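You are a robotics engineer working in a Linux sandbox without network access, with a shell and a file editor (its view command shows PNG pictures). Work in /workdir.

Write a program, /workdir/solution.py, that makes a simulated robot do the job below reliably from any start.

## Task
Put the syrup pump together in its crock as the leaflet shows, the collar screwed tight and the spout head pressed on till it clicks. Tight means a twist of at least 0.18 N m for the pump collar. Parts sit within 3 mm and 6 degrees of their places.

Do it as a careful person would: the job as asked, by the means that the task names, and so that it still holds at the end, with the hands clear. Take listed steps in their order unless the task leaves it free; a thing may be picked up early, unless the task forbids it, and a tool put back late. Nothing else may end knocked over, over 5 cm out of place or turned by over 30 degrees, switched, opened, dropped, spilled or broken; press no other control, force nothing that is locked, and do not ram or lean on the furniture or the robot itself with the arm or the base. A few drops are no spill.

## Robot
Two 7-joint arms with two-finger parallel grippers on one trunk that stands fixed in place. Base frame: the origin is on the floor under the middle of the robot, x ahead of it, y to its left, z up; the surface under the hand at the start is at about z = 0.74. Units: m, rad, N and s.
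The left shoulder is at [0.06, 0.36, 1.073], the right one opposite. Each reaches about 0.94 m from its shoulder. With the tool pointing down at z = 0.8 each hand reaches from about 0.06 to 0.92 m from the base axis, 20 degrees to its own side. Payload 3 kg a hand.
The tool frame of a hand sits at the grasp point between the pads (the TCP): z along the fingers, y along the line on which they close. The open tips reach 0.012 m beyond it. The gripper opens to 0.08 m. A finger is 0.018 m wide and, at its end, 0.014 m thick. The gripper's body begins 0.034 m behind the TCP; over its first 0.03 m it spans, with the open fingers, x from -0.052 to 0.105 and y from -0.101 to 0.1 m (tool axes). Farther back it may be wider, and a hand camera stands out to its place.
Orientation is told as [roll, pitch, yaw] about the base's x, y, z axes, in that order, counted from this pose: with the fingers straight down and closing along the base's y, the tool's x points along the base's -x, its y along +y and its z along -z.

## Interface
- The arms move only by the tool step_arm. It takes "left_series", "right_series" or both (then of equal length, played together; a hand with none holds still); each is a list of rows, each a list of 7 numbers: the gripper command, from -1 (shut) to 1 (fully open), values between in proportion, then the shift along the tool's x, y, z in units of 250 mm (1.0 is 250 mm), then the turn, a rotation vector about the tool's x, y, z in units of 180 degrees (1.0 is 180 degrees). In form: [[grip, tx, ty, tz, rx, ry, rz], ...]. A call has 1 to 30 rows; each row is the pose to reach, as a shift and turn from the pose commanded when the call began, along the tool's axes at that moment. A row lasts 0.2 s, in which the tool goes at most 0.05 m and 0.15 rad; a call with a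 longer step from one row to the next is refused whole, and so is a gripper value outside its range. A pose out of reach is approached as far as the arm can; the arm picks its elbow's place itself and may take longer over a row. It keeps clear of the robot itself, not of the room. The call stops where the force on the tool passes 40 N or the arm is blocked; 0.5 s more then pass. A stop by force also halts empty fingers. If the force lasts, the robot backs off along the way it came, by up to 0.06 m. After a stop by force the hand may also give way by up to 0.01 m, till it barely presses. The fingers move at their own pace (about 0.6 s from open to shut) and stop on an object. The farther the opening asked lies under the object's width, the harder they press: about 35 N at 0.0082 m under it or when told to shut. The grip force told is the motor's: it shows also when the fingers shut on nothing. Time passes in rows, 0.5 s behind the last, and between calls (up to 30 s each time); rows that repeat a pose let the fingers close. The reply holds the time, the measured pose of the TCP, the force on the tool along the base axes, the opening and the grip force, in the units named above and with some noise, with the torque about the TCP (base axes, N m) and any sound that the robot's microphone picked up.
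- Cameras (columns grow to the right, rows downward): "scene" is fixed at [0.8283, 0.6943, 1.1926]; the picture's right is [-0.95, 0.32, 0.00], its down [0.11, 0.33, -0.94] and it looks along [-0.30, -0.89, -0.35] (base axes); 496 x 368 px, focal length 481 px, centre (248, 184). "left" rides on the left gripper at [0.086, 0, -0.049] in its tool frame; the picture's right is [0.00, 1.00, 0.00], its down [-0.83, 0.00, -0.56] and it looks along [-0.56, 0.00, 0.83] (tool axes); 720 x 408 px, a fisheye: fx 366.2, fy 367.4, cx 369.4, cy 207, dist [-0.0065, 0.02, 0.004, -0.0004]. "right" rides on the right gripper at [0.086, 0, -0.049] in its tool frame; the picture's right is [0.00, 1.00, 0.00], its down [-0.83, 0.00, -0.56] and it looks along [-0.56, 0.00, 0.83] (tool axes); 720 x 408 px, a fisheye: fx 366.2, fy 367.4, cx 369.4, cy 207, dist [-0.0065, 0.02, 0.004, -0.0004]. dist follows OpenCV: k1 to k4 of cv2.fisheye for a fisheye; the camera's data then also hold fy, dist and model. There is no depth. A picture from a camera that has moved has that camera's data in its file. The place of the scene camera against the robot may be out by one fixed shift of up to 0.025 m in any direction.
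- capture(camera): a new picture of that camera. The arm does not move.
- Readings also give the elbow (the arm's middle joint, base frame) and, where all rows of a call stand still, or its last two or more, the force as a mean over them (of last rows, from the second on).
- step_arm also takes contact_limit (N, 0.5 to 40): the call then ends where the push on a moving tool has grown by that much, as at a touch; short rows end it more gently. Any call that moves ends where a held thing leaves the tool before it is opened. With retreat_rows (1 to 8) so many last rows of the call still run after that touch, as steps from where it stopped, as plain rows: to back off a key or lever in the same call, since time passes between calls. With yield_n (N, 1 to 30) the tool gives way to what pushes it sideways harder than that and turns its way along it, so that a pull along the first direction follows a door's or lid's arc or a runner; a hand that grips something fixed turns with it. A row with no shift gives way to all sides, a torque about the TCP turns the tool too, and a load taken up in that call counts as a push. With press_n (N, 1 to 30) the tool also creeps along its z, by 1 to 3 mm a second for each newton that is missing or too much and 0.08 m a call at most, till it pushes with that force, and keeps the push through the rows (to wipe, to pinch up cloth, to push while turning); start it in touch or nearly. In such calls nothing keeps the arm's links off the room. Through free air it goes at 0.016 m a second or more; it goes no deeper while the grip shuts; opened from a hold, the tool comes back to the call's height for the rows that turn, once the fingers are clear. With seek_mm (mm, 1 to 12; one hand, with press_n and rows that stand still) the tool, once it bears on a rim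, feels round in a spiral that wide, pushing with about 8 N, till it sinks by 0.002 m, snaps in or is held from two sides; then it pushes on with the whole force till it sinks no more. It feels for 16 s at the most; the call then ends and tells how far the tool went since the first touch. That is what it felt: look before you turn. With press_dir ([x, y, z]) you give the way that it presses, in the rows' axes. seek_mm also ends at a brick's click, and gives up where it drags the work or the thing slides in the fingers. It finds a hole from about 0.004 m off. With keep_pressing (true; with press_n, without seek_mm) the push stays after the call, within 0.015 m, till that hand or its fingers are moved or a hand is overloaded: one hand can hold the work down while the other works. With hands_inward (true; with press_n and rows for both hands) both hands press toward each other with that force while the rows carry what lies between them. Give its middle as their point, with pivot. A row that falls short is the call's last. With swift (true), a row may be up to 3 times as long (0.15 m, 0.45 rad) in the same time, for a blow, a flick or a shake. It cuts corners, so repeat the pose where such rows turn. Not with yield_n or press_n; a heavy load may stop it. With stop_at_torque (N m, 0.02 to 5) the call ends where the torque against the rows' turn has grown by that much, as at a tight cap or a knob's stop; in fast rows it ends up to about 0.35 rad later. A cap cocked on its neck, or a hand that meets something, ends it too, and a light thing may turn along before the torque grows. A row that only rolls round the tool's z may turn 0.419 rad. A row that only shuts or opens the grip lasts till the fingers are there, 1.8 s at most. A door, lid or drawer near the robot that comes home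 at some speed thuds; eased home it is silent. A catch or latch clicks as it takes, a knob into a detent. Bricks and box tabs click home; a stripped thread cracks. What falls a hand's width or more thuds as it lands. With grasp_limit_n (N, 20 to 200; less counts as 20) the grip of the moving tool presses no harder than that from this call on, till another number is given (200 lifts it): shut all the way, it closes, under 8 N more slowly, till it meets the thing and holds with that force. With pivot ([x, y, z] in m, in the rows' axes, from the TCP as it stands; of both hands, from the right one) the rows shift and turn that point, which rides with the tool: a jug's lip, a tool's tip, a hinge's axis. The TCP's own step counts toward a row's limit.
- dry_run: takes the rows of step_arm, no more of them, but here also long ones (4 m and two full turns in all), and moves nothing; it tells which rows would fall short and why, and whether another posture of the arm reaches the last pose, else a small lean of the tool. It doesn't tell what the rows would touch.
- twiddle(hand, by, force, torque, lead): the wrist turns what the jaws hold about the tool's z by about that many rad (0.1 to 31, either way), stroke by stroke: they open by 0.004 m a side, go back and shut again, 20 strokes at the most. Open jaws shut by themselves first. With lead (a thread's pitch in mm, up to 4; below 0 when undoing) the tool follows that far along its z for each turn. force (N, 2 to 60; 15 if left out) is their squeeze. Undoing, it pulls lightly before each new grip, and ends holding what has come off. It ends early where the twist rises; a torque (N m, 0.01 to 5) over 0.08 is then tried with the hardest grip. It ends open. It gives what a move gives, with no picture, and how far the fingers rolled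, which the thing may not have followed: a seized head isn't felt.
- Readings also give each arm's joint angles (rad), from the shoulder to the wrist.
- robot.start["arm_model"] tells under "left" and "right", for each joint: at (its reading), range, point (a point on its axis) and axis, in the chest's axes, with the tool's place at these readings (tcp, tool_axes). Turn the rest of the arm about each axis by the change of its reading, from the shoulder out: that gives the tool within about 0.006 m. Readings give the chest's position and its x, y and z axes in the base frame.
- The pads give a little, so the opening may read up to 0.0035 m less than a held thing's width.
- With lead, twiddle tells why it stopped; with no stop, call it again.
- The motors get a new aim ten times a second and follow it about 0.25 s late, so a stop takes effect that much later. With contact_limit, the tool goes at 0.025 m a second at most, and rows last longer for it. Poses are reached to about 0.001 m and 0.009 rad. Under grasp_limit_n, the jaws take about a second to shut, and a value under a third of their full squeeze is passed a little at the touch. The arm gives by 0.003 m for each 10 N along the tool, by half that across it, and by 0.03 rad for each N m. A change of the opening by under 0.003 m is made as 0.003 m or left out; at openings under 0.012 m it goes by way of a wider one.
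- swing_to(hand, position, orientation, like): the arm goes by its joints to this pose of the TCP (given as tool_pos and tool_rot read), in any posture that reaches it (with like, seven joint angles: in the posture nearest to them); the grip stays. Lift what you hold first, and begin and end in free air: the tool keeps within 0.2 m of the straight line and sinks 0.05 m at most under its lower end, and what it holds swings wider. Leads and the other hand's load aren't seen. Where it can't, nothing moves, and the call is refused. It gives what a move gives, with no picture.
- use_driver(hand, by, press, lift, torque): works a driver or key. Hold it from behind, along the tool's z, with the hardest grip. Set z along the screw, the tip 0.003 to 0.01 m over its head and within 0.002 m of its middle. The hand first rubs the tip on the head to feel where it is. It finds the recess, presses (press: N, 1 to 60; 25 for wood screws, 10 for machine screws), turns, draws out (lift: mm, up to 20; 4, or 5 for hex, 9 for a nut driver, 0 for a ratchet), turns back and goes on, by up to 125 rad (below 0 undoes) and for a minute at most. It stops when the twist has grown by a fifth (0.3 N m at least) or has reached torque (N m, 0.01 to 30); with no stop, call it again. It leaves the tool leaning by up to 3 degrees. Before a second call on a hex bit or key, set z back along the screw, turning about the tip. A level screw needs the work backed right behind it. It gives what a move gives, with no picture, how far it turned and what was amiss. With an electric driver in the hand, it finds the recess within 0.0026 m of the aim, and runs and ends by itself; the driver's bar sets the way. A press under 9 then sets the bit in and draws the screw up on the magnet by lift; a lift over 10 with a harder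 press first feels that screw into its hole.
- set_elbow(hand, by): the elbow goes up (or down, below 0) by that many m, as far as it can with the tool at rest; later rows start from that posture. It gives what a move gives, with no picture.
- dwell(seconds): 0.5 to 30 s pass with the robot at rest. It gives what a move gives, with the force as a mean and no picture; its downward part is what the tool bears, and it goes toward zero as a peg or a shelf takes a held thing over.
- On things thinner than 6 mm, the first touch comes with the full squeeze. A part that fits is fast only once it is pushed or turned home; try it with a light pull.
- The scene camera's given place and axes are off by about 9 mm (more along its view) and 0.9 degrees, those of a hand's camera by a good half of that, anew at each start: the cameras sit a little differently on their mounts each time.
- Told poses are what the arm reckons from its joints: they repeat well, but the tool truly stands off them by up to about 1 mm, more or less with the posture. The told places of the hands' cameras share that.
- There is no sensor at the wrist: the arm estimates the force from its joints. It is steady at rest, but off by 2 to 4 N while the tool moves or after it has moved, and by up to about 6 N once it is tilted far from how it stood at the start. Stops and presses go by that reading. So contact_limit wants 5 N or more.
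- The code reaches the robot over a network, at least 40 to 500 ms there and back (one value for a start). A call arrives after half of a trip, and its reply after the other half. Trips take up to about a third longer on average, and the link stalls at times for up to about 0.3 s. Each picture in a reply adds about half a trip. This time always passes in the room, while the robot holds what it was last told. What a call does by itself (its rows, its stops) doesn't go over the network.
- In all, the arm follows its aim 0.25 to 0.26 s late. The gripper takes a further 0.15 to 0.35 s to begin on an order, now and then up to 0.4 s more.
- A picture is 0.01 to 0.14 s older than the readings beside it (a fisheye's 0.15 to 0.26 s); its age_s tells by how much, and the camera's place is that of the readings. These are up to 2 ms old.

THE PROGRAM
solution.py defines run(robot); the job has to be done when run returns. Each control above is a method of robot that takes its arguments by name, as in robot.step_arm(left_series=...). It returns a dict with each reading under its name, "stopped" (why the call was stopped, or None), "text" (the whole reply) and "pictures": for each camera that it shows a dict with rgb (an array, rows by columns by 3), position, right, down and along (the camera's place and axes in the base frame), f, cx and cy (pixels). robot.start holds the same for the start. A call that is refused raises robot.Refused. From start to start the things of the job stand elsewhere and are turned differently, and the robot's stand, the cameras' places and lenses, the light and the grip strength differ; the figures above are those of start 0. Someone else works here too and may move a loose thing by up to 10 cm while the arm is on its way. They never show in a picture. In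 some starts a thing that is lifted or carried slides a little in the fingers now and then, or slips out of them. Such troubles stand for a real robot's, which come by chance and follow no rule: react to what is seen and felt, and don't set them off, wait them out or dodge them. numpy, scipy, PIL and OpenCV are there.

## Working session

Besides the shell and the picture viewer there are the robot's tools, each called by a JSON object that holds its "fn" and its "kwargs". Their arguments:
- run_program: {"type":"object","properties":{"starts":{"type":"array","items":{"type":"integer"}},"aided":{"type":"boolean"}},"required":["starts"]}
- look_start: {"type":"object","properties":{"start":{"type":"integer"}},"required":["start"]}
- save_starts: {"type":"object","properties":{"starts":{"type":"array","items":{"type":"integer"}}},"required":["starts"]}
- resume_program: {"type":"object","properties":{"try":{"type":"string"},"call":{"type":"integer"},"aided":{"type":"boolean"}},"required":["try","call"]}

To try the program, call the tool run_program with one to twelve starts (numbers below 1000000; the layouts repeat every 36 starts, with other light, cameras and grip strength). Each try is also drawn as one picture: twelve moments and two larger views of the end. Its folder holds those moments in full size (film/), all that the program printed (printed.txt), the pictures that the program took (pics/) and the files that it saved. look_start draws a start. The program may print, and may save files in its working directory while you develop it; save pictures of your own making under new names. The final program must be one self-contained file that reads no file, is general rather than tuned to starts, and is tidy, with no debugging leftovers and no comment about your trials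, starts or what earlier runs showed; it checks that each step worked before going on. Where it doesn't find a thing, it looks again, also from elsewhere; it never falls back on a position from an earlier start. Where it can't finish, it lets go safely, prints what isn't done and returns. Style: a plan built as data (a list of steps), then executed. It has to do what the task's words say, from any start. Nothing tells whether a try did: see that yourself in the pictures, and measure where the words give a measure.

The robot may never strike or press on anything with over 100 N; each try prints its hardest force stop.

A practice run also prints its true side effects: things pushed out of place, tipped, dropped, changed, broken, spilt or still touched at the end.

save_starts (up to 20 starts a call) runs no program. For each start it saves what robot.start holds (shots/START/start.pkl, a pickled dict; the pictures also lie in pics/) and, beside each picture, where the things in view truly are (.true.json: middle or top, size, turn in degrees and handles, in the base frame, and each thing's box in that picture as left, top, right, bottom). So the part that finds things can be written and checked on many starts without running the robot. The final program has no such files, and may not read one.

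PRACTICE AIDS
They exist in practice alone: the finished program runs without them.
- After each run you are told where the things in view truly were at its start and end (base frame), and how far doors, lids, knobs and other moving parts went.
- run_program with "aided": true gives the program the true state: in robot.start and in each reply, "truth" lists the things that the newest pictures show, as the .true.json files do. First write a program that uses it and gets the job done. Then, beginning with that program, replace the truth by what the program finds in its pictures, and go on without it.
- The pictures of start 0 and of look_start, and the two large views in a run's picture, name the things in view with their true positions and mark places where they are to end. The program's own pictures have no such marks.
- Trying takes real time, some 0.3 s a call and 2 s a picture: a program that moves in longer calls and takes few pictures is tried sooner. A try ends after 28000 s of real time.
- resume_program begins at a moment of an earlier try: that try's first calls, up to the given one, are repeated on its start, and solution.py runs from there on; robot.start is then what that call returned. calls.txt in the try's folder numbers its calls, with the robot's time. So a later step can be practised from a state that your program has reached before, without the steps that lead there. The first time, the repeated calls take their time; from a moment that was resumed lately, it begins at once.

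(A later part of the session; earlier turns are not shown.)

```bash
cd /workdir; cat src/20_space.py src/30_view.py src/40_shape.py
```

```text
# ---------------------------------------------------------------- room for the hand

# The hand without its fingers, as boxes in the tool frame: (x0, x1, y0, y1, z0, z1).
HAND_BOXES = [
    (-0.020, 0.020, -0.090, 0.090, -0.112, -0.034),  # body
    (-0.016, 0.016, -0.103, 0.103, -0.112, -0.038),  # its ends
    (-0.052, -0.020, -0.014, 0.014, -0.090, -0.041),  # box on its back
    (0.074, 0.099, -0.014, 0.014, -0.084, -0.049),  # camera
    (0.050, 0.110, -0.014, 0.014, -0.092, -0.064),  # its rear and its stalk
    (0.020, 0.050, -0.007, 0.007, -0.102, -0.079),
    (-0.046, 0.046, -0.046, 0.046, -0.280, -0.100),  # wrist
    (-0.028, 0.028, 0.030, 0.096, -0.155, -0.110),  # wrist's handle
]
LENS = np.array([0.086, 0.0, -0.049])
ARM_RADIUS = 0.068


def hand_boxes(opening):
    half = opening / 2
    fingers = [(-0.009, 0.009, half, half + 0.015, -0.008, 0.012), (-0.011, 0.011, half + 0.004, half + 0.027, -0.034, -0.008)]
    fingers += [(x0, x1, -y1, -y0, z0, z1) for x0, x1, y0, y1, z0, z1 in fingers]
    return np.array(HAND_BOXES + fingers).reshape(-1, 3, 2)


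def headroom(frames, boxes):
    """How far the lowest of these boxes of the hand is over the table."""
    return frames[..., 2, 3] + (boxes * frames[..., None, 2, :3, None]).min(-1).sum(-1).min(-1) - TABLE_Z


def hand_gaps(frame, opening, points):
    """Each point's distance from the hand; below zero inside it."""
    boxes, local = hand_boxes(opening), carry(inv(frame), points)
    result = np.ones(len(points))
    near = (np.abs(local[:, :2]) < 0.14).all(1) & (local[:, 2] < 0.04)
    outside = np.maximum(boxes[:, :, 0] - local[near, None], local[near, None] - boxes[:, :, 1])
    result[near] = (norm(np.maximum(outside, 0), axis=2) + np.minimum(outside.max(2), 0)).min(1)
    return result


def gaps(frame, joints, opening, points):
    """Each point's distance from hand and forearm."""
    wrist, limb = joints[5], joints[3] - joints[5]
    along = np.clip((points - wrist) @ limb / (limb @ limb), 0, 1)
    return np.minimum(hand_gaps(frame, opening, points), norm(points - wrist - along[:, None] * limb, axis=1) - ARM_RADIUS)


def columns(points):
    """The points, thinned, with the room under them filled: the hand comes from above."""
    filled = np.vstack([points - depth * UP for depth in np.arange(0, 0.3, 0.03)])
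    filled = filled[filled[:, 2] > TABLE_Z + 0.002]
    return filled[np.unique((filled / [0.004, 0.004, 0.008]).astype(int), axis=0, return_index=True)[1]]


def crowding(frame, joints, opening, solid, clutter, margin=0.0):
    """Zero with room to spare, about 2 where the hand grazes something, and more where it would hit it.

    Solid points are exact; clutter has some stray points, so it counts by their number.
    """
    least = min(gaps(frame, joints, opening, solid).min(initial=1), headroom(frame, hand_boxes(opening)[:len(HAND_BOXES)]))
    near = np.maximum(gaps(frame, joints, opening, clutter) - margin, -0.002)
    return 2.5 * np.exp((margin - least) / 0.003) + 0.3 * np.exp(-near / 0.003).sum()
# ---------------------------------------------------------------- pictures


def sample(image, pixels):
    """The image's values at pixels of any array shape; zero outside it."""
    flat = pixels.reshape(-1, 2).astype(np.float32)
    padded = np.pad(flat, ((0, -len(flat) % 256 or 256), (0, 0))).reshape(-1, 256, 2)
    values = cv2.remap(image, padded, None, cv2.INTER_LINEAR)
    return values.reshape(-1, *image.shape[2:])[:len(flat)].reshape(pixels.shape[:-1] + image.shape[2:])


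def slopes_of(image):
    return np.array([cv2.Sobel(image, cv2.CV_32F, k, 1 - k, scale=1 / 8) for k in (1, 0)])


def doubled(normals):
    """The cosine and sine of twice each normal's angle, which are the same for either side of an edge."""
    return np.stack([normals[..., 0] ** 2 - normals[..., 1] ** 2, 2 * normals[..., 0] * normals[..., 1]], -1)


def edges_of(image, faint):
    """At each pixel of a colour image the edge's strength (0 to 1) times its doubled normal."""
    slopes = np.moveaxis(slopes_of(image), 0, -1)
    return doubled(slopes).sum(2) / ((slopes ** 2).sum((2, 3)) + faint ** 2)[..., None]


class View:
    """A picture of a hand's fisheye camera."""

    def __init__(self, picture, arm):
        self.arm = arm
        self.hand = arm.frame
        self.told = frame_with(picture["position"], [picture[axis] for axis in ("right", "down", "along")])
        self.focal = np.array([picture["f"], picture["fy"]])
        self.middle = np.array([picture["cx"], picture["cy"]])
        self.bend = [*picture["dist"][::-1], 1.0]
        self.rgb = picture["rgb"]
        self.open = np.zeros(self.rgb.shape[:2], np.uint8)
        self.open[4:-4, 4:-4] = 1
        for box in hand_boxes(arm.opening)[len(HAND_BOXES):]:
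            corners = np.stack(np.meshgrid(*[np.linspace(low - 0.001, high + 0.001, 3) for low, high in box]), -1)
            self.cover(carry(self.hand, corners.reshape(-1, 3)))

    @property
    def frame(self):
        return self.told @ self.arm.mount

    def lens(self, points):
        """Pixels of points given in the camera's frame."""
        across = np.hypot(points[..., 0], points[..., 1]) + 1e-12
        angle = np.arctan2(across, points[..., 2])
        return points[..., :2] * (angle * np.polyval(self.bend, angle ** 2) / across)[..., None] * self.focal + self.middle

    def project(self, points):
        return self.lens(carry(inv(self.frame), points))

    def cover(self, points):
        """Marks the hull of these points as hidden."""
        cv2.fillConvexPoly(self.open, cv2.convexHull(self.project(points).round().astype(np.int32)), 0)

    def without(self, bodies):
        """The same view with these bodies hidden."""
        rest = copy(self)
        rest.open = self.open.copy()
        for body in bodies:
            rest.cover(body.surface())
        rest.open = cv2.erode(rest.open, None, iterations=2)
        return rest

    def shows(self, pixels):
        return sample(self.open, pixels) > 0

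    @cached_property
    def smooth(self):
        return cv2.GaussianBlur(self.rgb.astype(np.float32), (0, 0), 0.7)

    @cached_property
    def grain(self):
        """The colour gradient, per pixel, that noise alone makes."""
        return float(np.percentile(norm(np.gradient(self.smooth, axis=1), axis=2), 50)) + 0.3

    @cached_property
    def edges(self):
        return edges_of(self.smooth, 4 * self.grain) * self.open[..., None]

    @cached_property
    def colours(self):
        """Hue, saturation and value, with the table as white."""
        pale = self.smooth[::4, ::4].reshape(-1, 3)
        pale = pale[pale.min(1) >= min(0.7, np.percentile(pale.min(1) / (pale.max(1) + 1), 80)) * pale.max(1)]
        pale = pale[pale[:, 1] >= np.median(pale[:, 1])] + 1
        white = np.median(pale / pale[:, 1:2], axis=0) * np.median(pale[:, 1])
        return cv2.cvtColor(self.smooth / white, cv2.COLOR_RGB2HSV)


class Patch:
    """A square of the table, cut into cells."""

    def __init__(self, middle, half, cell):
        self.cell, self.count = cell, 6 * int(np.ceil(half / cell / 3))
        fine = (np.arange(self.count) - (self.count - 1) / 2) * cell
        self.points, self.coarse = (
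            np.stack([*np.meshgrid(middle[0] + steps, middle[1] + steps), np.full((len(steps),) * 2, TABLE_Z)], -1)
            for steps in (fine, fine.reshape(-1, 6).mean(1)))

    def seen_in(self, view, image, height):
        """The image as it falls on the cells at this height over the table, and which cells the view shows."""
        pixels = cv2.resize(view.project(self.coarse + height * UP).astype(np.float32), (self.count,) * 2)
        return cv2.remap(image, pixels, None, cv2.INTER_LINEAR), cv2.remap(view.open, pixels, None, cv2.INTER_NEAREST)
# ---------------------------------------------------------------- shapes and their outlines


def circle(count):
    angles = np.linspace(0, 2 * np.pi, count, endpoint=False)
    return np.column_stack([np.cos(angles), np.sin(angles), 0 * angles])


class Lathe:
    """A round solid. Its profile lists (radius, height) in mm, from the bottom up the outside and down the inside.

    Only the corners listed in creases show as lines on the solid; the others show where they bound it.
    """

    def __init__(self, *profile, creases=(), seat=np.eye(4)):
        self.profile = np.array(profile, float) / 1000
        self.creases, self.seat = creases, seat

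    @cached_property
    def surface(self):
        rings = []
        for start, end in zip(self.profile, self.profile[1:]):
            for radius, height in np.linspace(start, end, int(norm(end - start) / 0.005) + 2):
                rings.append(radius * circle(int(2 * np.pi * radius / 0.005) + 4) + height * UP)
        return np.vstack(rings)

    def hides(self, points, eye):
        """Whether the solid lies between the points and the eye, all in its own frame."""
        rays = unit(eye - points)
        slope = np.where(np.abs(rays[:, 2:]) < 1e-4, 1e-4, rays[:, 2:])
        (radius, height), (widen, rise) = self.profile[:-1].T, np.diff(self.profile, axis=0).T
        start, pace = (height - points[:, 2:]) / slope, rise / slope
        first = points[:, None, :2] + start[..., None] * rays[:, None, :2]
        drift = pace[..., None] * rays[:, None, :2]
        a = (drift ** 2).sum(2) - widen ** 2 + 1e-15
        b = (first * drift).sum(2) - radius * widen
        c = (first ** 2).sum(2) - radius ** 2
        root = np.sqrt(np.maximum(b * b - a * c, 0))
        shares = np.stack([-b - root, -b + root]) / a
        return ((root > 0) & (shares >= 0) & (shares <= 1) & (start + shares * pace > 0.0007)).any((0, 2))

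    def outline(self, eye, spacing):
        """Points and tangents of the rims, and of the lines where the sides turn away from the eye."""
        points, tangents = [], []
        sides = np.diff(self.profile, axis=0)
        for k, (radius, height) in enumerate(self.profile[:-1]):
            if radius > 0:
                outward = circle(int(np.clip(2 * np.pi * radius / spacing, 16, 120)))
                facing = [rise * (outward @ eye - radius) > widen * (eye[2] - height) for widen, rise in sides[[k - 1, k]]]
                outward = outward[(facing[0] != facing[1]) | (k in self.creases)]
                points.append(radius * outward + height * UP)
                tangents.append(np.cross(UP, outward))
        for (r0, z0), (r1, z1) in zip(self.profile, self.profile[1:]):
            cosine = (r0 + (r1 - r0) * (eye[2] - z0) / (z1 - z0)) / (np.hypot(*eye[:2]) + 1e-9) if z1 > z0 else 2
            if abs(cosine) < 1:
                count = int(np.clip(round(np.hypot(r1 - r0, z1 - z0) / spacing), 1, 30))
                shares = (np.arange(count)[:, None] + 0.5) / count
                for angle in np.arctan2(eye[1], eye[0]) + np.array([-1, 1]) * np.arccos(cosine):
                    low, high = (np.array([r * np.cos(angle), r * np.sin(angle), z]) for r, z in ((r0, z0), (r1, z1)))
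                    points.append(low + shares * (high - low))
                    tangents.append(np.tile(unit(high - low), (count, 1)))
        return np.vstack(points or [np.zeros((0, 3))]), np.vstack(tangents or [np.zeros((0, 3))])


class Sphere(Lathe):
    def __init__(self, radius):
        super().__init__(*[(radius * np.sin(angle), radius - radius * np.cos(angle)) for angle in np.linspace(0, np.pi, 9)])
        self.radius = radius / 1000

    def outline(self, eye, spacing):
        toward = unit(eye - self.radius * UP)
        outward = Rotation.align_vectors(toward, UP)[0].apply(circle(24))
        return self.radius * (UP + outward), np.cross(toward, outward)


@dataclass
class Body:
    """A thing made of lathes, and its frame, whose origin is the middle of its foot."""
    lathes: tuple
    frame: np.ndarray

    @property
    def foot(self):
        return self.frame[:3, 3]

    @property
    def top(self):
        return carry(self.frame, self.lathes[0].profile[:, 1].max() * UP)

    @property
    def middle(self):
        return (self.foot + self.top) / 2

    @property
    def tilt(self):
        return np.arccos(np.clip(self.frame[2, 2], -1, 1))

    def at(self, frame):
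        return Body(self.lathes, frame)

    def moved(self, shift=(0, 0, 0), turn=(0, 0, 0)):
        """The body, turned about its middle and shifted, both in base axes."""
        return self.at(frame_of(self.middle + shift, turn) @ frame_of(-self.middle) @ self.frame)

    def joined(self, other):
        """This body with the other one fixed to it."""
        added = [copy(lathe) for lathe in other.lathes]
        for lathe in added:
            lathe.seat = inv(self.frame) @ other.frame @ lathe.seat
        return Body((*self.lathes, *added), self.frame)

    def surface(self):
        return np.vstack([carry(self.frame @ lathe.seat, lathe.surface) for lathe in self.lathes])

    def hides(self, points, eye):
        hidden = np.zeros(len(points), bool)
        for lathe in self.lathes:
            inward = inv(self.frame @ lathe.seat)
            hidden |= lathe.hides(carry(inward, points), carry(inward, eye))
        return hidden

    def contour(self, eye, spacing):
        """Points and tangents of the outline for this eye, hidden or not, in the body's frame."""
        points, tangents = [], []
        for lathe in self.lathes:
            own = lathe.outline(carry(inv(self.frame @ lathe.seat), eye), spacing)
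            points.append(carry(lathe.seat, own[0]))
            tangents.append(own[1] @ lathe.seat[:3, :3].T)
        return np.vstack(points), np.vstack(tangents)

    def outline(self, view, others=()):
        """The visible outline: points in the body's frame, their pixels, and the normals there in the picture."""
        eye = view.frame[:3, 3]
        points, tangents = self.contour(eye, 3 * norm(eye - self.foot) / view.focal[0])
        placed = carry(self.frame, points)
        pixels = view.project(placed)
        along = unit(view.project(carry(self.frame, points + 1e-4 * tangents)) - pixels)
        seen = view.shows(pixels)
        for body in (self, *others):
            seen[seen] = ~body.hides(placed[seen], eye)
        return points[seen], pixels[seen], along[seen, ::-1] * [1, -1]


def edge_match(view, pixels, normals, blur=0.0):
    """How well the picture has edges (0 to 1) at these pixels across these normals."""
    edges = cv2.GaussianBlur(view.edges, (0, 0), blur) if blur else view.edges
    return (sample(edges, pixels) * doubled(normals)).sum(-1)


def nearest_edges(view, pixels, normals, reach):
    """How far along each normal the best edge within reach lies, in pixels, and how clear it is (0 to 1)."""
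    steps = np.arange(-reach - 1, reach + 1.1, 0.5)
    sideways = normals[:, None, None, ::-1] * [-1, 1] * np.array([-1, 0, 1])[:, None]
    colours = sample(view.smooth, pixels[:, None, None] + steps[:, None, None] * normals[:, None, None] + sideways).mean(2)
    slope = norm(colours[:, 2:] - colours[:, :-2], axis=2)
    before, here, after = slope[:, :-2], slope[:, 1:-1], slope[:, 2:]
    clear = here ** 2 / (here ** 2 + (4 * view.grain) ** 2) * ((here >= before) & (here > after))
    best = (clear * np.sqrt(here) / (1 + 2 * (steps[2:-2] / reach) ** 2)).argmax(1)
    pick = np.arange(len(pixels)), best
    bend = np.minimum(before[pick] - 2 * here[pick] + after[pick], -1e-6)
    return steps[2:-2][best] + np.clip(0.25 * (before[pick] - after[pick]) / bend, -0.5, 0.5), clear[pick]


def fit_edges(views, arrange, spread, reaches, others=()):
    """Finds the numbers for which the outline lies on the pictures' edges.

    arrange(numbers) returns the body and may also set a camera's mount; spread tells how far from zero each number
    is likely to be. Returns the body and the share of its outline that has an edge.
    """
    numbers, share = np.zeros(len(spread)), 0.0
    for reach in reaches:
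        body = arrange(numbers * spread)
        marks, weights = [], []
        for view in views:
            points, pixels, normals = body.outline(view, others)
            offsets, clear = nearest_edges(view, pixels, normals, reach)
            marks.append((view, points, pixels + offsets[:, None] * normals, normals))
            weights.append(clear)
        weights = np.concatenate(weights)
        if len(weights) < 8:
            return body, 0.0

        def misses(trial):
            frame = arrange(trial * spread).frame
            return np.concatenate([((view.project(carry(frame, points)) - found) * normals).sum(1) for view, points, found, normals in marks])

        miss = misses(numbers)
        slopes = np.column_stack([(misses(numbers + 1e-3 * one) - miss) * 1e3 for one in np.eye(len(spread))])
        change = np.zeros(len(spread))
        for scale in np.geomspace(reach, max(reach / 5, 0.4), 6):
            trust = weights / (1 + ((miss + slopes @ change) / scale) ** 2) ** 2
            change = -np.linalg.solve(slopes.T * trust @ slopes + np.eye(len(spread)), slopes.T * trust @ miss + numbers)
        numbers = numbers + change
        share = float(np.mean(weights * (np.abs(miss + slopes @ change) < 1.0)))
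    return arrange(numbers * spread), share


def slide_to_edges(views, body, ways, within, others=()):
    """Tries shifts of the body along these ways, up to within m, and returns it at the one that suits the edges best."""
    pixel = min(norm(view.frame[:3, 3] - body.foot) / view.focal[0] for view in views)
    step = max(pixel, within / 16)
    steps = np.arange(-within, within + step / 2, step)
    shifts = np.stack(np.meshgrid(*[steps] * len(ways)), -1).reshape(-1, len(ways))
    total = np.zeros(len(shifts))
    for view in views:
        points, pixels, normals = body.outline(view, others)
        placed = carry(body.frame, points)
        moves = np.stack([(view.project(placed + 1e-3 * way) - pixels) * 1e3 for way in ways])
        total += edge_match(view, pixels + np.tensordot(shifts, moves, 1), normals, 0.5 * step / pixel).sum(1)
    return body.moved(shifts[total.argmax()] @ ways)
```

```bash
cd /workdir; cat src/50_parts.py src/55_find.py src/57_room.py; cat dev/x3.py dev/x4.py dev/v.py
```

```text
# ---------------------------------------------------------------- the things of the job


def tinted(hue, spread, least, most=1.5):
    """Rates each pixel from 0 to 1: how near it is to this hue, with a saturation from least to most."""
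    def rate(view):
        hues, saturations, _ = cv2.split(view.colours)
        off = np.abs((hues - hue + 180) % 360 - 180)
        return ramp(off, 2 * spread, spread) * ramp(saturations, 0.6 * least, least) * ramp(saturations, most + 0.1, most)
    return rate


def dark(most):
    """Rates each pixel from 0 to 1: how near it is to a grey no lighter than most."""
    def rate(view):
        _, saturations, values = cv2.split(view.colours)
        return ramp(values, most + 0.15, most) * ramp(saturations * values, 0.09, 0.05)
    return rate


def glittering(view):
    """Rates each pixel from 0 to 1: how grey the picture is around it, and how busy in all directions."""
    _, saturations, values = cv2.split(view.colours)
    along_x, along_y = slopes_of(np.log(values + 0.1))
    xx, yy, xy, tint, light = (cv2.GaussianBlur(image, (0, 0), 2) for image in (
        along_x ** 2, along_y ** 2, along_x * along_y, saturations * values, values))
    busy = np.sqrt(np.maximum((xx + yy) / 2 - np.hypot((xx - yy) / 2, xy), 0))
    return ramp(busy, 0.012, 0.04) * ramp(tint, 0.12, 0.07) * ramp(light, 0.25, 0.4)


@lru_cache(32)
def rated(view, colour):
    return colour(view) * view.open


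@dataclass(frozen=True)
class Kind:
    name: str
    lathes: tuple
    colour: object  # rates the pixels of a view
    spot: tuple  # the level discs or rings where that colour shows: inner radius, outer radius, heights
    falls: tuple = ()  # how else it may come to rest: its turn about its axis and its tilt, in degrees
    stands: tuple = (0.0,)  # how far over the table it may stand
    vague: float = 0.008  # how far off the first guess at its place may be
    plain: bool = False  # its outside is as grey as shadows are, and only its mouth has the colour


POST = 0.016  # the height at which the seal waits on its post
CROCK = Kind("crock", (Lathe((0, 0), (51, 0), (56, 6), (56, 102), (52, 110), (23.4, 120), (23.4, 138), (21.25, 138),
                             (21.25, 135), (17, 135), (17, 113), (0, 113), creases=(4, 7, 9)),),
             tinted(42, 7, 0.18, 0.45), (0.028, 0.052, 0.112), vague=0.03)
SEAL = Kind("neck seal", (Lathe((16.2, 0), (20.4, 0), (20.4, 5.7), (16.2, 5.7), (16.2, 0), creases=(2, 3)),),
            tinted(4, 6, 0.4), (0.0165, 0.0205, 0.004), ((0, 25), (0, 55), (0, 90)), (0.0, POST))
BARREL = Kind("barrel", (Lathe((0, 0), (5.5, 0), (5.5, 13), (15, 17), (16, 22), (16, 108), (22.5, 108), (22.5, 111), (21.5, 112),
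                               (14.5, 112), (13.3, 110.7), (13.3, 40), (0, 40), creases=(8, 10)),),
              dark(0.25), (0, 0.012, 0.111), ((0, 85.7),), vague=0.016, plain=True)
BALL = Kind("ball", (Sphere(8),), tinted(223, 10, 0.4), (0, 0.007, 0.008))
SPRING = Kind("spring", (Lathe((0, 0), (11.7, 1), (11.7, 49), (0, 50)),), glittering, (0, 0.010, 0.012, 0.027, 0.042), ((0, 90),))
PLUNGER = Kind("plunger", (Lathe((0, 0), (12.5, 0), (12.5, 14), (5.9, 14), (5.9, 66.5), (4, 67), (4, 78), (3, 79), (0, 79), creases=(2,)),),
               tinted(44, 6, 0.6), (0, 0.006, 0.015, 0.04, 0.065), ((0, 97.5),))
COLLAR = Kind("collar", (Lathe((24, 0), (27.5, 0), (27.5, 23.6), (6.5, 23.6), (6.5, 20), (24, 20), (24, 0), creases=(2, 3)),),
              dark(0.5), (0.008, 0.027, 0.02), ((0, 90), (0, 180)))
RING = Kind("portion ring", (Lathe((7, 0), (13, 0), (13, 14.7), (7, 14.7), (7, 0), creases=(2, 3)),),
            tinted(127, 10, 0.3), (0.007, 0.013, 0.012), ((0, 90),))
SPOUT = Kind("spout head", (Lathe((0, 1), (4.4, 1), (4.4, 0), (16, 0), (16, 26), (18, 26.5), (14.8, 31), (0, 31), creases=(2, 6)),
                            Lathe((0, 17), (4, 18), (4, 62), (0, 65), seat=frame_of((0, 0, 0.019), (0, np.pi / 2, 0))),
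                            Lathe((0, 0), (3.6, 2), (3.6, 14), (0, 17), seat=frame_of((0.063, 0, 0.019), (0, 2.45, 0)))),
             tinted(19, 6, 0.28), (0, 0.017, 0.025), ((77, 85.7), (-77, 85.7), (0, 180)))
# ---------------------------------------------------------------- finding things

LEVEL = np.eye(3)[:2]
TOPPLED, UPSIDE_DOWN = 0.9, 2.4


def on_post(seal):
    return seal.tilt < 0.12 and abs(seal.foot[2] - TABLE_Z - POST) < 0.004


def grounded(body):
    """The body as it is turned, on the table at the origin."""
    return body.moved((*-body.middle[:2], TABLE_Z - body.surface()[:, 2].min()))


def fallen(kind, fall):
    return grounded(Body(kind.lathes, frame_of(turn=(0, np.radians(fall[1]), 0)) @ frame_of(turn=np.radians(fall[0]) * UP)))


def colour_map(views, kind, patch, heights):
    """For each cell, how much of the kind's colour the views see there at these heights."""
    total, count = np.zeros((2, patch.count, patch.count), np.float32)
    for view in views:
        for height in heights:
            rates, shown = patch.seen_in(view, rated(view, kind.colour), height)
            total += rates * shown
            count += shown
    return total / np.maximum(count, len(heights) * min(len(views), 2))


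def standing_spots(views, kind, stand, patch, count=6):
    """Bodies that stand at this height where the kind's colour shows in the kind's size."""
    inner, outer, *heights = kind.spot
    steps = np.arange(-int((outer + 0.016) / patch.cell), int((outer + 0.016) / patch.cell) + 1) * patch.cell
    radii = np.hypot(*np.meshgrid(steps, steps))
    inside = (radii >= inner) & (radii <= outer)
    outside = (radii > outer + 0.005) & (radii < outer + 0.016) | (radii < inner - 0.005)
    ratings = cv2.filter2D(colour_map(views, kind, patch, stand + np.array(heights)), -1, inside / inside.sum() - outside / outside.sum())
    peaks = (ratings == cv2.dilate(ratings, inside.astype(np.uint8) | (radii < inner + 0.006))) & (ratings > 0.15)
    return [Body(kind.lathes, frame_of(foot + stand * UP)) for foot in patch.points[peaks][np.argsort(-ratings[peaks])[:count]]]


def fallen_spots(views, kind, fall, patch, count=6):
    """Bodies that lie on the table in this way, where their outline from above and their colour suit the views."""
    body = fallen(kind, fall)
    height = body.middle[2] - TABLE_Z
    edges, seen = np.zeros((patch.count, patch.count, 2), np.float32), 2.0
    for view in views:
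        level, shown = patch.seen_in(view, view.smooth, height)
        shown = cv2.erode(shown, None)[..., None]
        edges, seen = edges + edges_of(level, 5 * view.grain) * shown, seen + shown
    layers = np.dstack([cv2.GaussianBlur(edges / seen, (0, 0), 1), colour_map(views, kind, patch, [height])]).astype(np.float32)
    points, tangents = body.contour(2 * UP, patch.cell)
    if kind.plain:  # a shiny tube is streaked all over along its axis
        points = np.vstack([points, body.lathes[0].surface])
        tangents = np.vstack([tangents, np.tile(UP, (len(points) - len(tangents), 1))])
    bare = ~body.hides(carry(body.frame, points), 2 * UP)

    def summed(layer, places, weights):
        kernel = np.zeros((81, 81), np.float32)
        np.add.at(kernel, tuple(np.round(places[:, 1::-1].T / patch.cell).astype(int) + 40), weights / len(places))
        return cv2.filter2D(layers[..., layer], -1, kernel)

    def rate(turned):
        normals = doubled(np.cross(UP, tangents[bare] @ turned.frame[:3, :3].T))
        outline = sum(summed(k, carry(turned.frame, points[bare]), normals[:, k]) for k in (0, 1))
        return outline if kind.plain else outline * summed(2, turned.surface(), 1.0)

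    bodies = [body.moved(turn=yaw * UP) for yaw in np.arange(48) * np.pi / 24]
    ratings = np.array([rate(turned) for turned in bodies])
    best = ratings.max(0)
    peaks = np.argwhere((best == cv2.dilate(best, np.ones((19, 19)))) & (best > 0.1 * best.max()))
    return [bodies[ratings[:, row, column].argmax()].moved(patch.points[row, column] * [1, 1, 0], yaw * UP)
            for row, column in peaks[np.argsort(-best[tuple(peaks.T)])[:count]] for yaw in (0, np.pi)]


def best_views(views, body, others, count=6):
    """The views that show most of the body's outline."""
    views = [view for view in views if view.shows(view.project(body.middle))]
    lengths = [len(body.outline(view, others)[0]) / norm(view.frame[:3, 3] - body.middle) for view in views]
    return [views[k] for k in np.argsort(lengths)[::-1][:count] if lengths[k] > 0]


def outline_match(views, body, others=()):
    """How well the pictures' edges follow the body's outline, from 0 to 1."""
    matches = np.concatenate([edge_match(view, *body.outline(view, others)[1:]) for view in views])
    return float(matches.sum() / max(len(matches), 12))


def likeness(views, kind, body, others=()):
    """How well both the body's outline and the kind's colour suit the views, from 0 to 1."""
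    pixels = np.array([view.project(body.surface()) for view in views])
    coloured = sum(sample(rated(view, kind.colour), at).sum() for view, at in zip(views, pixels))
    shown = sum(view.shows(at).sum() for view, at in zip(views, pixels))
    return outline_match(views, body, others) * (1 if kind.plain else ramp(coloured / max(shown, 1), 0, 0.4))


def turned_to_colour(views, body):
    """The spout head, turned about its axis so that its tube lies where the views see its colour."""
    tube = carry(SPOUT.lathes[1].seat, np.linspace(0.024, 0.06, 8)[:, None] * UP)
    frames = [body.frame @ frame_of(turn=angle * UP) for angle in np.arange(0, 2 * np.pi, 0.02)]
    points = np.array([carry(frame, tube) for frame in frames])
    ratings = sum(sample(rated(view, SPOUT.colour), view.project(points)).mean(1) for view in views)
    return body.at(frames[ndimage.gaussian_filter1d(ratings, 3, mode="wrap").argmax()])


def tipped_to_colour(views, seal):
    """The seal, shifted and tipped in any way, so that its wall lies where the views see its colour."""
    seal = seal.at(frame_of(seal.middle - norm(seal.middle - seal.foot) * UP))
    cube = np.stack(np.meshgrid(*[np.linspace(-1, 1, 7)] * 3), -1).reshape(-1, 3)
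    for within, most, blur in ((0.015, 1.5, 5), (0.005, 0.3, 2), (0.0017, 0.1, 1)):
        turns = [share * most * way @ seal.frame[:3, :3].T for share in np.linspace(0, 1, 7) for way in circle(int(24 * share) + 1)]
        walls = np.array([carry(seal.moved(turn=turn).frame, 0.0183 * circle(20) + 0.003 * UP) for turn in turns])
        points = within * cube[:, None, None] + walls
        ratings = sum(sample(cv2.GaussianBlur(rated(view, SEAL.colour), (0, 0), blur), view.project(points)).mean(-1) for view in views)
        shift, turn = np.unravel_index(ratings.argmax(), ratings.shape)
        seal = seal.moved(within * cube[shift], turns[turn])
    return seal.at(seal.frame @ frame_of(0.0057 * UP, (np.pi, 0, 0))) if seal.tilt > np.pi / 2 else seal


def fit_pose(views, kind, body, others=(), free=False):
    """The body, moved a little on its support so that it suits the views; if free, also lifted and tipped."""
    yaw = 0.05 if kind is SPOUT or body.tilt > 0.2 else 0.0
    spread = np.array([0.002, 0.002, 0.002 * free, 0.03 * free, 0.03 * free, yaw])
    return fit_edges(views, lambda n: body.moved(n[:3], n[3:]), spread, (8, 5, 3, 2, 2) if free else (4, 2, 2), others)[0]


def settle(views, kind, body, within, others=()):
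    """The body, shifted on its support by up to within m so that it suits the views."""
    if kind is SPOUT and body.tilt < TOPPLED:
        body = turned_to_colour(views, body.at(slide_to_edges(views, Body(body.lathes[:1], body.frame), LEVEL, within, others).frame))
    else:
        body = slide_to_edges(views, body, LEVEL, within, others)
    return fit_pose(views, kind, body, others)


def search(views, kind, patch, others=(), or_fallen=False):
    """The places where the kind may stand, or also lie, best first, each as a rating from 0 to 1 and a body."""
    bodies = [body for stand in kind.stands for body in standing_spots(views, kind, stand, patch)]
    bodies += [body for fall in kind.falls if or_fallen for body in fallen_spots(views, kind, fall, patch)]
    found = []
    for body in bodies:
        near = best_views(views, body, others)
        if near:
            body = settle(near, kind, body, kind.vague, others)
            found.append((likeness(near, kind, body, others) * min(len(near), 2) / 2, body))
    return sorted(found, key=lambda entry: -entry[0])


def label_bearing(views, crock):
    """The direction in which the crock's dark label faces, and how clearly it shows (0 to 1)."""
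    outward = circle(720)
    points = crock.foot + 0.056 * outward + np.array([0.034, 0.038, 0.070, 0.074])[:, None, None] * UP
    total, weight = np.zeros((2, len(outward)))
    for view in views:
        pixels = view.project(points)
        facing = ramp((unit(view.frame[:3, 3] - points) * outward).sum(-1), 0.1, 0.3) * view.shows(pixels)
        values = sample(view.colours[..., 2], pixels)
        beside = sample(view.colours[..., 2], view.project(points[:1] + 0.056 * UP))
        total += (facing * (2 * ramp(values / (beside + 0.01), 0.75, 0.5) - 1)).sum(0)
        weight += facing.sum(0)
    ratings = ndimage.uniform_filter1d(total / np.maximum(weight, 2), 201, mode="wrap")
    best = ndimage.gaussian_filter1d(ratings, 3, mode="wrap").argmax()
    return bearing(outward[best]), ratings[best]


def blue_patches(view, barrel):
    """How unevenly blue the barrel's bore is, in grey levels. The ball lies too deep to be lit, but it tints the wall."""
    mouth = barrel.top - 0.001 * UP + np.multiply.outer(np.arange(0.002, 0.012, 0.001), circle(40))
    red, _, blue = sample(cv2.GaussianBlur(view.smooth, (0, 0), 2), view.project(mouth)).reshape(-1, 3).T
    return np.std(blue - np.polyval(np.polyfit(red, blue, 1), red))
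# ---------------------------------------------------------------- what else is on the table


def agreed_edges(views, patch):
    """The points over the patch at which the views see the same edge, and how well they agree (0 to 1)."""
    images = [np.log(view.smooth.mean(2) + 20) for view in views]
    points, scores = [], []
    for height in np.arange(0, 0.28, 0.004):
        total = np.zeros((2, patch.count, patch.count), np.float32)
        count = total[0] + 5
        for view, image in zip(views, images):
            level, shown = patch.seen_in(view, image, height)
            shown = cv2.erode(shown, None)
            slope = slopes_of(level)
            total += slope * (shown / np.sqrt((slope ** 2).sum(0) + 0.015 ** 2))
            count += shown
        score = cv2.GaussianBlur((total ** 2).sum(0) / count ** 2, (0, 0), 0.8)
        if height == 0:
            score *= 1.15  # soft shadows suit any height; give them to the table
        points.append(patch.points[score > 0.17] + height * UP)
        scores.append(score[score > 0.17])
    return np.vstack(points), np.concatenate(scores)


def lumps_of(points):
    """For each point, the number of the lump that it belongs to, and that lump's size."""
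    cells = ((points - points.min(0, initial=1)) / [0.012, 0.012, 0.02]).astype(int).T
    filled = np.zeros(cells.max(1, initial=0) + 1)
    filled[tuple(cells)] = 1
    lumps = ndimage.label(filled, np.ones((3, 3, 3)))[0][tuple(cells)]
    return lumps, np.bincount(lumps)[lumps]


def standing_points(views, patch):
    """Points on whatever stands on the patch: the best edge along each line of sight, in lumps that reach the table."""
    points, scores = agreed_edges(views, patch)
    wins, seen = np.zeros((2, len(points)))
    for view in views:
        pixels = view.project(points)
        shown = view.shows(pixels)
        cells = tuple(pixels[shown].round().astype(int).T[::-1])
        best = np.zeros(view.open.shape, np.float32)
        np.maximum.at(best, cells, scores[shown])
        wins[shown] += scores[shown] >= 0.93 * cv2.dilate(best, None)[cells]
        seen += shown
    points = points[(wins >= np.maximum(0.55 * seen, 4)) & (points[:, 2] > TABLE_Z + 0.002)]
    lumps, sizes = lumps_of(points)
    return points[np.isin(lumps, lumps[points[:, 2] < TABLE_Z + 0.06]) & (sizes >= 25)]


def box(back, front, half, height):
    """Points on the rim of a box's top, and all over that top."""
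    along, across = np.meshgrid(np.linspace(back, front, int((front - back) / 0.004)), np.linspace(-half, half, int(half / 0.002)))
    top = np.dstack([along, across, np.full_like(along, height)])
    return np.vstack([top[0, ::2], top[-1, ::2], top[::2, 0], top[::2, -1]]), top.reshape(-1, 3)


# The stands that the parts dry on, as boxes. The block's origin is under its high end, the rest's under the seal's post.
BLOCK = (box(-0.03, 0.03, 0.03, 0.05), box(0.03, 0.14, 0.03, 0.018))
REST = (box(-0.092, -0.032, 0.025, 0.015), box(-0.032, 0.028, 0.025, 0.005))


def locate_stand(stand, points, origins):
    """The frame, at one of these origins, in which the stand's rims lie best on the points, and how well (0 to 1)."""
    cell = np.array([0.002, 0.002, 0.004])
    corner = np.append(origins.min(0)[:2] - 0.16, TABLE_Z) - cell / 2
    shape = np.append((np.ptp(origins, axis=0)[:2] + 0.32) // cell[:2], 16).astype(int)
    volume = np.histogramdd((points - corner) / cell, shape, [(0, count) for count in shape])[0]
    volume = np.tanh(3 * ndimage.gaussian_filter(volume, (1, 1, 0.5)))
    rims = np.vstack([rim for rim, _ in stand])

    def best(feet, yaws, order):
        ratings = np.array([ndimage.map_coordinates(volume, ((feet[:, None] + carry(frame_of(turn=yaw * UP), rims) - corner) / cell - 0.5).T,
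                                                    order=order).mean(0) for yaw in yaws])
        turn, place = np.unravel_index(ratings.argmax(), ratings.shape)
        return feet[place], yaws[turn], ratings.max()

    foot, yaw, _ = best(origins, np.arange(0, 2 * np.pi, 0.06), 0)
    foot, yaw, rating = best(Patch(foot, 0.004, 0.0007).points.reshape(-1, 3), yaw + np.linspace(-0.08, 0.08, 17), 1)
    return frame_of(foot, yaw * UP), rating


def stand_tops(points, middle, seal):
    """Points on the tops of the stands that show among the standing points."""
    origins = Patch(middle, 0.48, 0.004).points.reshape(-1, 3)
    level = points[np.abs(points[:, 2] - TABLE_Z - 0.05) < 0.003]
    candidates = [(BLOCK, origins[cKDTree(level[:, :2]).query(origins[:, :2], distance_upper_bound=0.022)[0] < 1])]
    if seal and on_post(seal):
        candidates.append((REST, np.array([[*seal.foot[:2], TABLE_Z]])))
    tops = [np.zeros((0, 3))]
    for stand, origins in candidates:
        frame, rating = locate_stand(stand, points, origins) if len(origins) else (None, 0)
        note("stand", len(stand[0][0]), rating)
        if rating > 0.18:
            tops += [carry(frame, top) for _, top in stand]
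    return np.vstack(tops)


def clutter_among(points, known):
    """The points that belong to nothing known, without small lumps. What is tall may go on above what was seen."""
    points = points[cKDTree(known[:, :2]).query(points[:, :2])[0] > 0.018]
    points = points[lumps_of(points)[1] >= 120]
    tall = points[points[:, 2] > TABLE_Z + 0.16]
    return np.vstack([points, tall * [1, 1, 0] + (TABLE_Z + 0.28) * UP])
def run(robot):
    link = Link(robot); _G['link'] = link
    link.readings['arm_model'] = _pk.load(open('/workdir/shots/11/start.pkl', 'rb'))['arm_model']
    arm = min((Arm(link, s) for s in ('left', 'right')), key=lambda a: a.frame[2, 3]); arm.grip = 0.058 / 0.04 - 1
    arm.hold(1); rng = np.random.default_rng(SEED)
    def st():
        t = _G['T']['neck seal']; d = (np.array(t['centre']) - arm.frame[:3, 3]) @ arm.frame[:3, :3] * 1e3
        return f"({(arm.frame[2, 3] - 0.768) * 1e3:.1f} w{arm.opening * 1e3:.0f} g{arm.read('gripper_force'):.0f} z{(t['centre'][2] - 0.759) * 1e3:.0f} t{t['tilt']} r{(_G['T']['valve rest']['centre'][2] - 0.75) * 1e3:.0f})"
    home = arm.frame
    global note
    note = lambda *a, **k: None
    def postxy():
        r = _G['T']['valve rest']; return np.array(r['centre'][:2]) + Rotation.from_euler('z', r['yaw'], degrees=True).apply([0.032, 0, 0])[:2]
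    for tips in TRIALS:
        t = _G['T']['neck seal']
        if 3 < t['tilt'] < 177 or t['centre'][2] > 0.7605: print('not seated', t['centre'], t['tilt']); break
        post = np.array(t['centre'][:2]); off = post - postxy()
        g = home.copy(); g[:3, 3] = [*(post + rng.uniform(-0.0005, 0.0005, 2)), 0.768]
        arm.creep(raised(g, tips / 1e3)); s = f'{tips}: '
        arm.jaws(0.0275, 4, grasp_limit_n=20)
        for z in (2.5, 3.5, 4.5, 5.5, 6.5):
            arm.move(raised(g, (tips + z) / 1e3), step=0.0003); arm.hold(2); s += st()
            if arm.opening < 0.032: break
        arm.jaws(0.031, 3); s += ' ease' + st()
        arm.creep(raised(g, 0.0058)); s += st()
        arm.jaws(0, 4); s += ' shut' + st()
        if arm.opening < 0.024: arm.move(raised(g, 0.016), step=0.002); s += st()
        print(s)
        t = _G['T']['neck seal']
        if t['centre'][2] > 0.7625:
            if 25 < t['tilt'] < 155: break
            f = frame_of((*(postxy() + off - t['centre'][:2]), 0.7648 - t['centre'][2])) @ arm.frame
            arm.creep(f); arm.jaws(0.03, 3); arm.jaws(0.036, 3); arm.jaws(0.041, 3)
        arm.jaws(0.058, 4)
TRIALS = [-0.5, 0, -1, 0.5] * 3; SEED = 1
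def run(robot):
    link = Link(robot); _G['link'] = link
    link.readings['arm_model'] = _pk.load(open('/workdir/shots/11/start.pkl', 'rb'))['arm_model']
    arm = Arm(link, 'right'); arm.grip = 0.058 / 0.04 - 1
    arm.hold(1); rng = np.random.default_rng(1)
    def st():
        t = _G['T']['neck seal']; d = (np.array(t['centre']) - arm.frame[:3, 3]) @ arm.frame[:3, :3] * 1e3
        return f"({(arm.frame[2, 3] - 0.752) * 1e3:.1f} w{arm.opening * 1e3:.1f} g{arm.read('gripper_force'):.1f} z{(t['centre'][2] - 0.743) * 1e3:.0f} xy{d[0]:.0f},{d[1]:.0f} t{t['tilt']})"
    home = arm.frame
    global note
    note = lambda *a, **k: None
    for width in (39, 37, 34, 30, 26, 22, 0):
        t = _G['T']['neck seal']
        g = home.copy(); g[:3, 3] = [*t['centre'][:2], 0.752]
        arm.creep(raised(g, 0.012)); arm.creep(raised(g, 0.0008)); s = f'{width}: '
        arm.jaws(width / 1e3, 4, grasp_limit_n=20); s += st()
        arm.move(raised(g, 0.008), step=0.001); s += st()
        arm.hold(20); s += st(); link.call('capture', camera='right')
        arm.move(raised(g, 0.001), step=0.002)
        arm.jaws(0.058, 4); print(s)
    arm.go(raised(arm.frame, 0.012)); arm.jaws(0, 4)
    for dx, dy in [(0, 0), (1, 0), (0, 1), (2, 0), (0, 2), (-2, -2)]:
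        t = _G['T']['neck seal']
        g = home.copy(); g[:3, 3] = [*t['centre'][:2], 0.752]; g = g @ frame_of((dx / 1e3, dy / 1e3, 0))
        arm.creep(raised(g, 0.012)); arm.feel(raised(g, 0.002)); arm.creep(raised(g, 0.002)); s = f'in {dx} {dy}: ' + st()
        arm.jaws(0.02, 4); s += st()
        arm.move(raised(g, 0.012), step=0.002); arm.hold(5); s += st()
        arm.feel(raised(g, 0.002), 0.001); arm.let_go(0); s += st(); print(s)
exec(open('/workdir/dev/off.py').read())
# v.py run zoom idx[:name] ...
ims=[]
for a in sys.argv[1:]:
    if '_start' in a: V,arms,N=loadr(a); continue
    if a.startswith('z'): zoom=float(a[1:]); continue
    i,_,n=a.partition(':'); v=V[int(i)]; P=v.hand[:3,3] if not n else (lambda t:[*t['centre'][:2],t['foot_top_z'][1]])([t for k,t in v.d['T'].items() if n in k][0])
    ims.append(crop(v,P,zoom=zoom)); cv2.putText(ims[-1],a,(4,14),0,0.5,(255,255,0))
show(ims,min(4,len(ims)))
```

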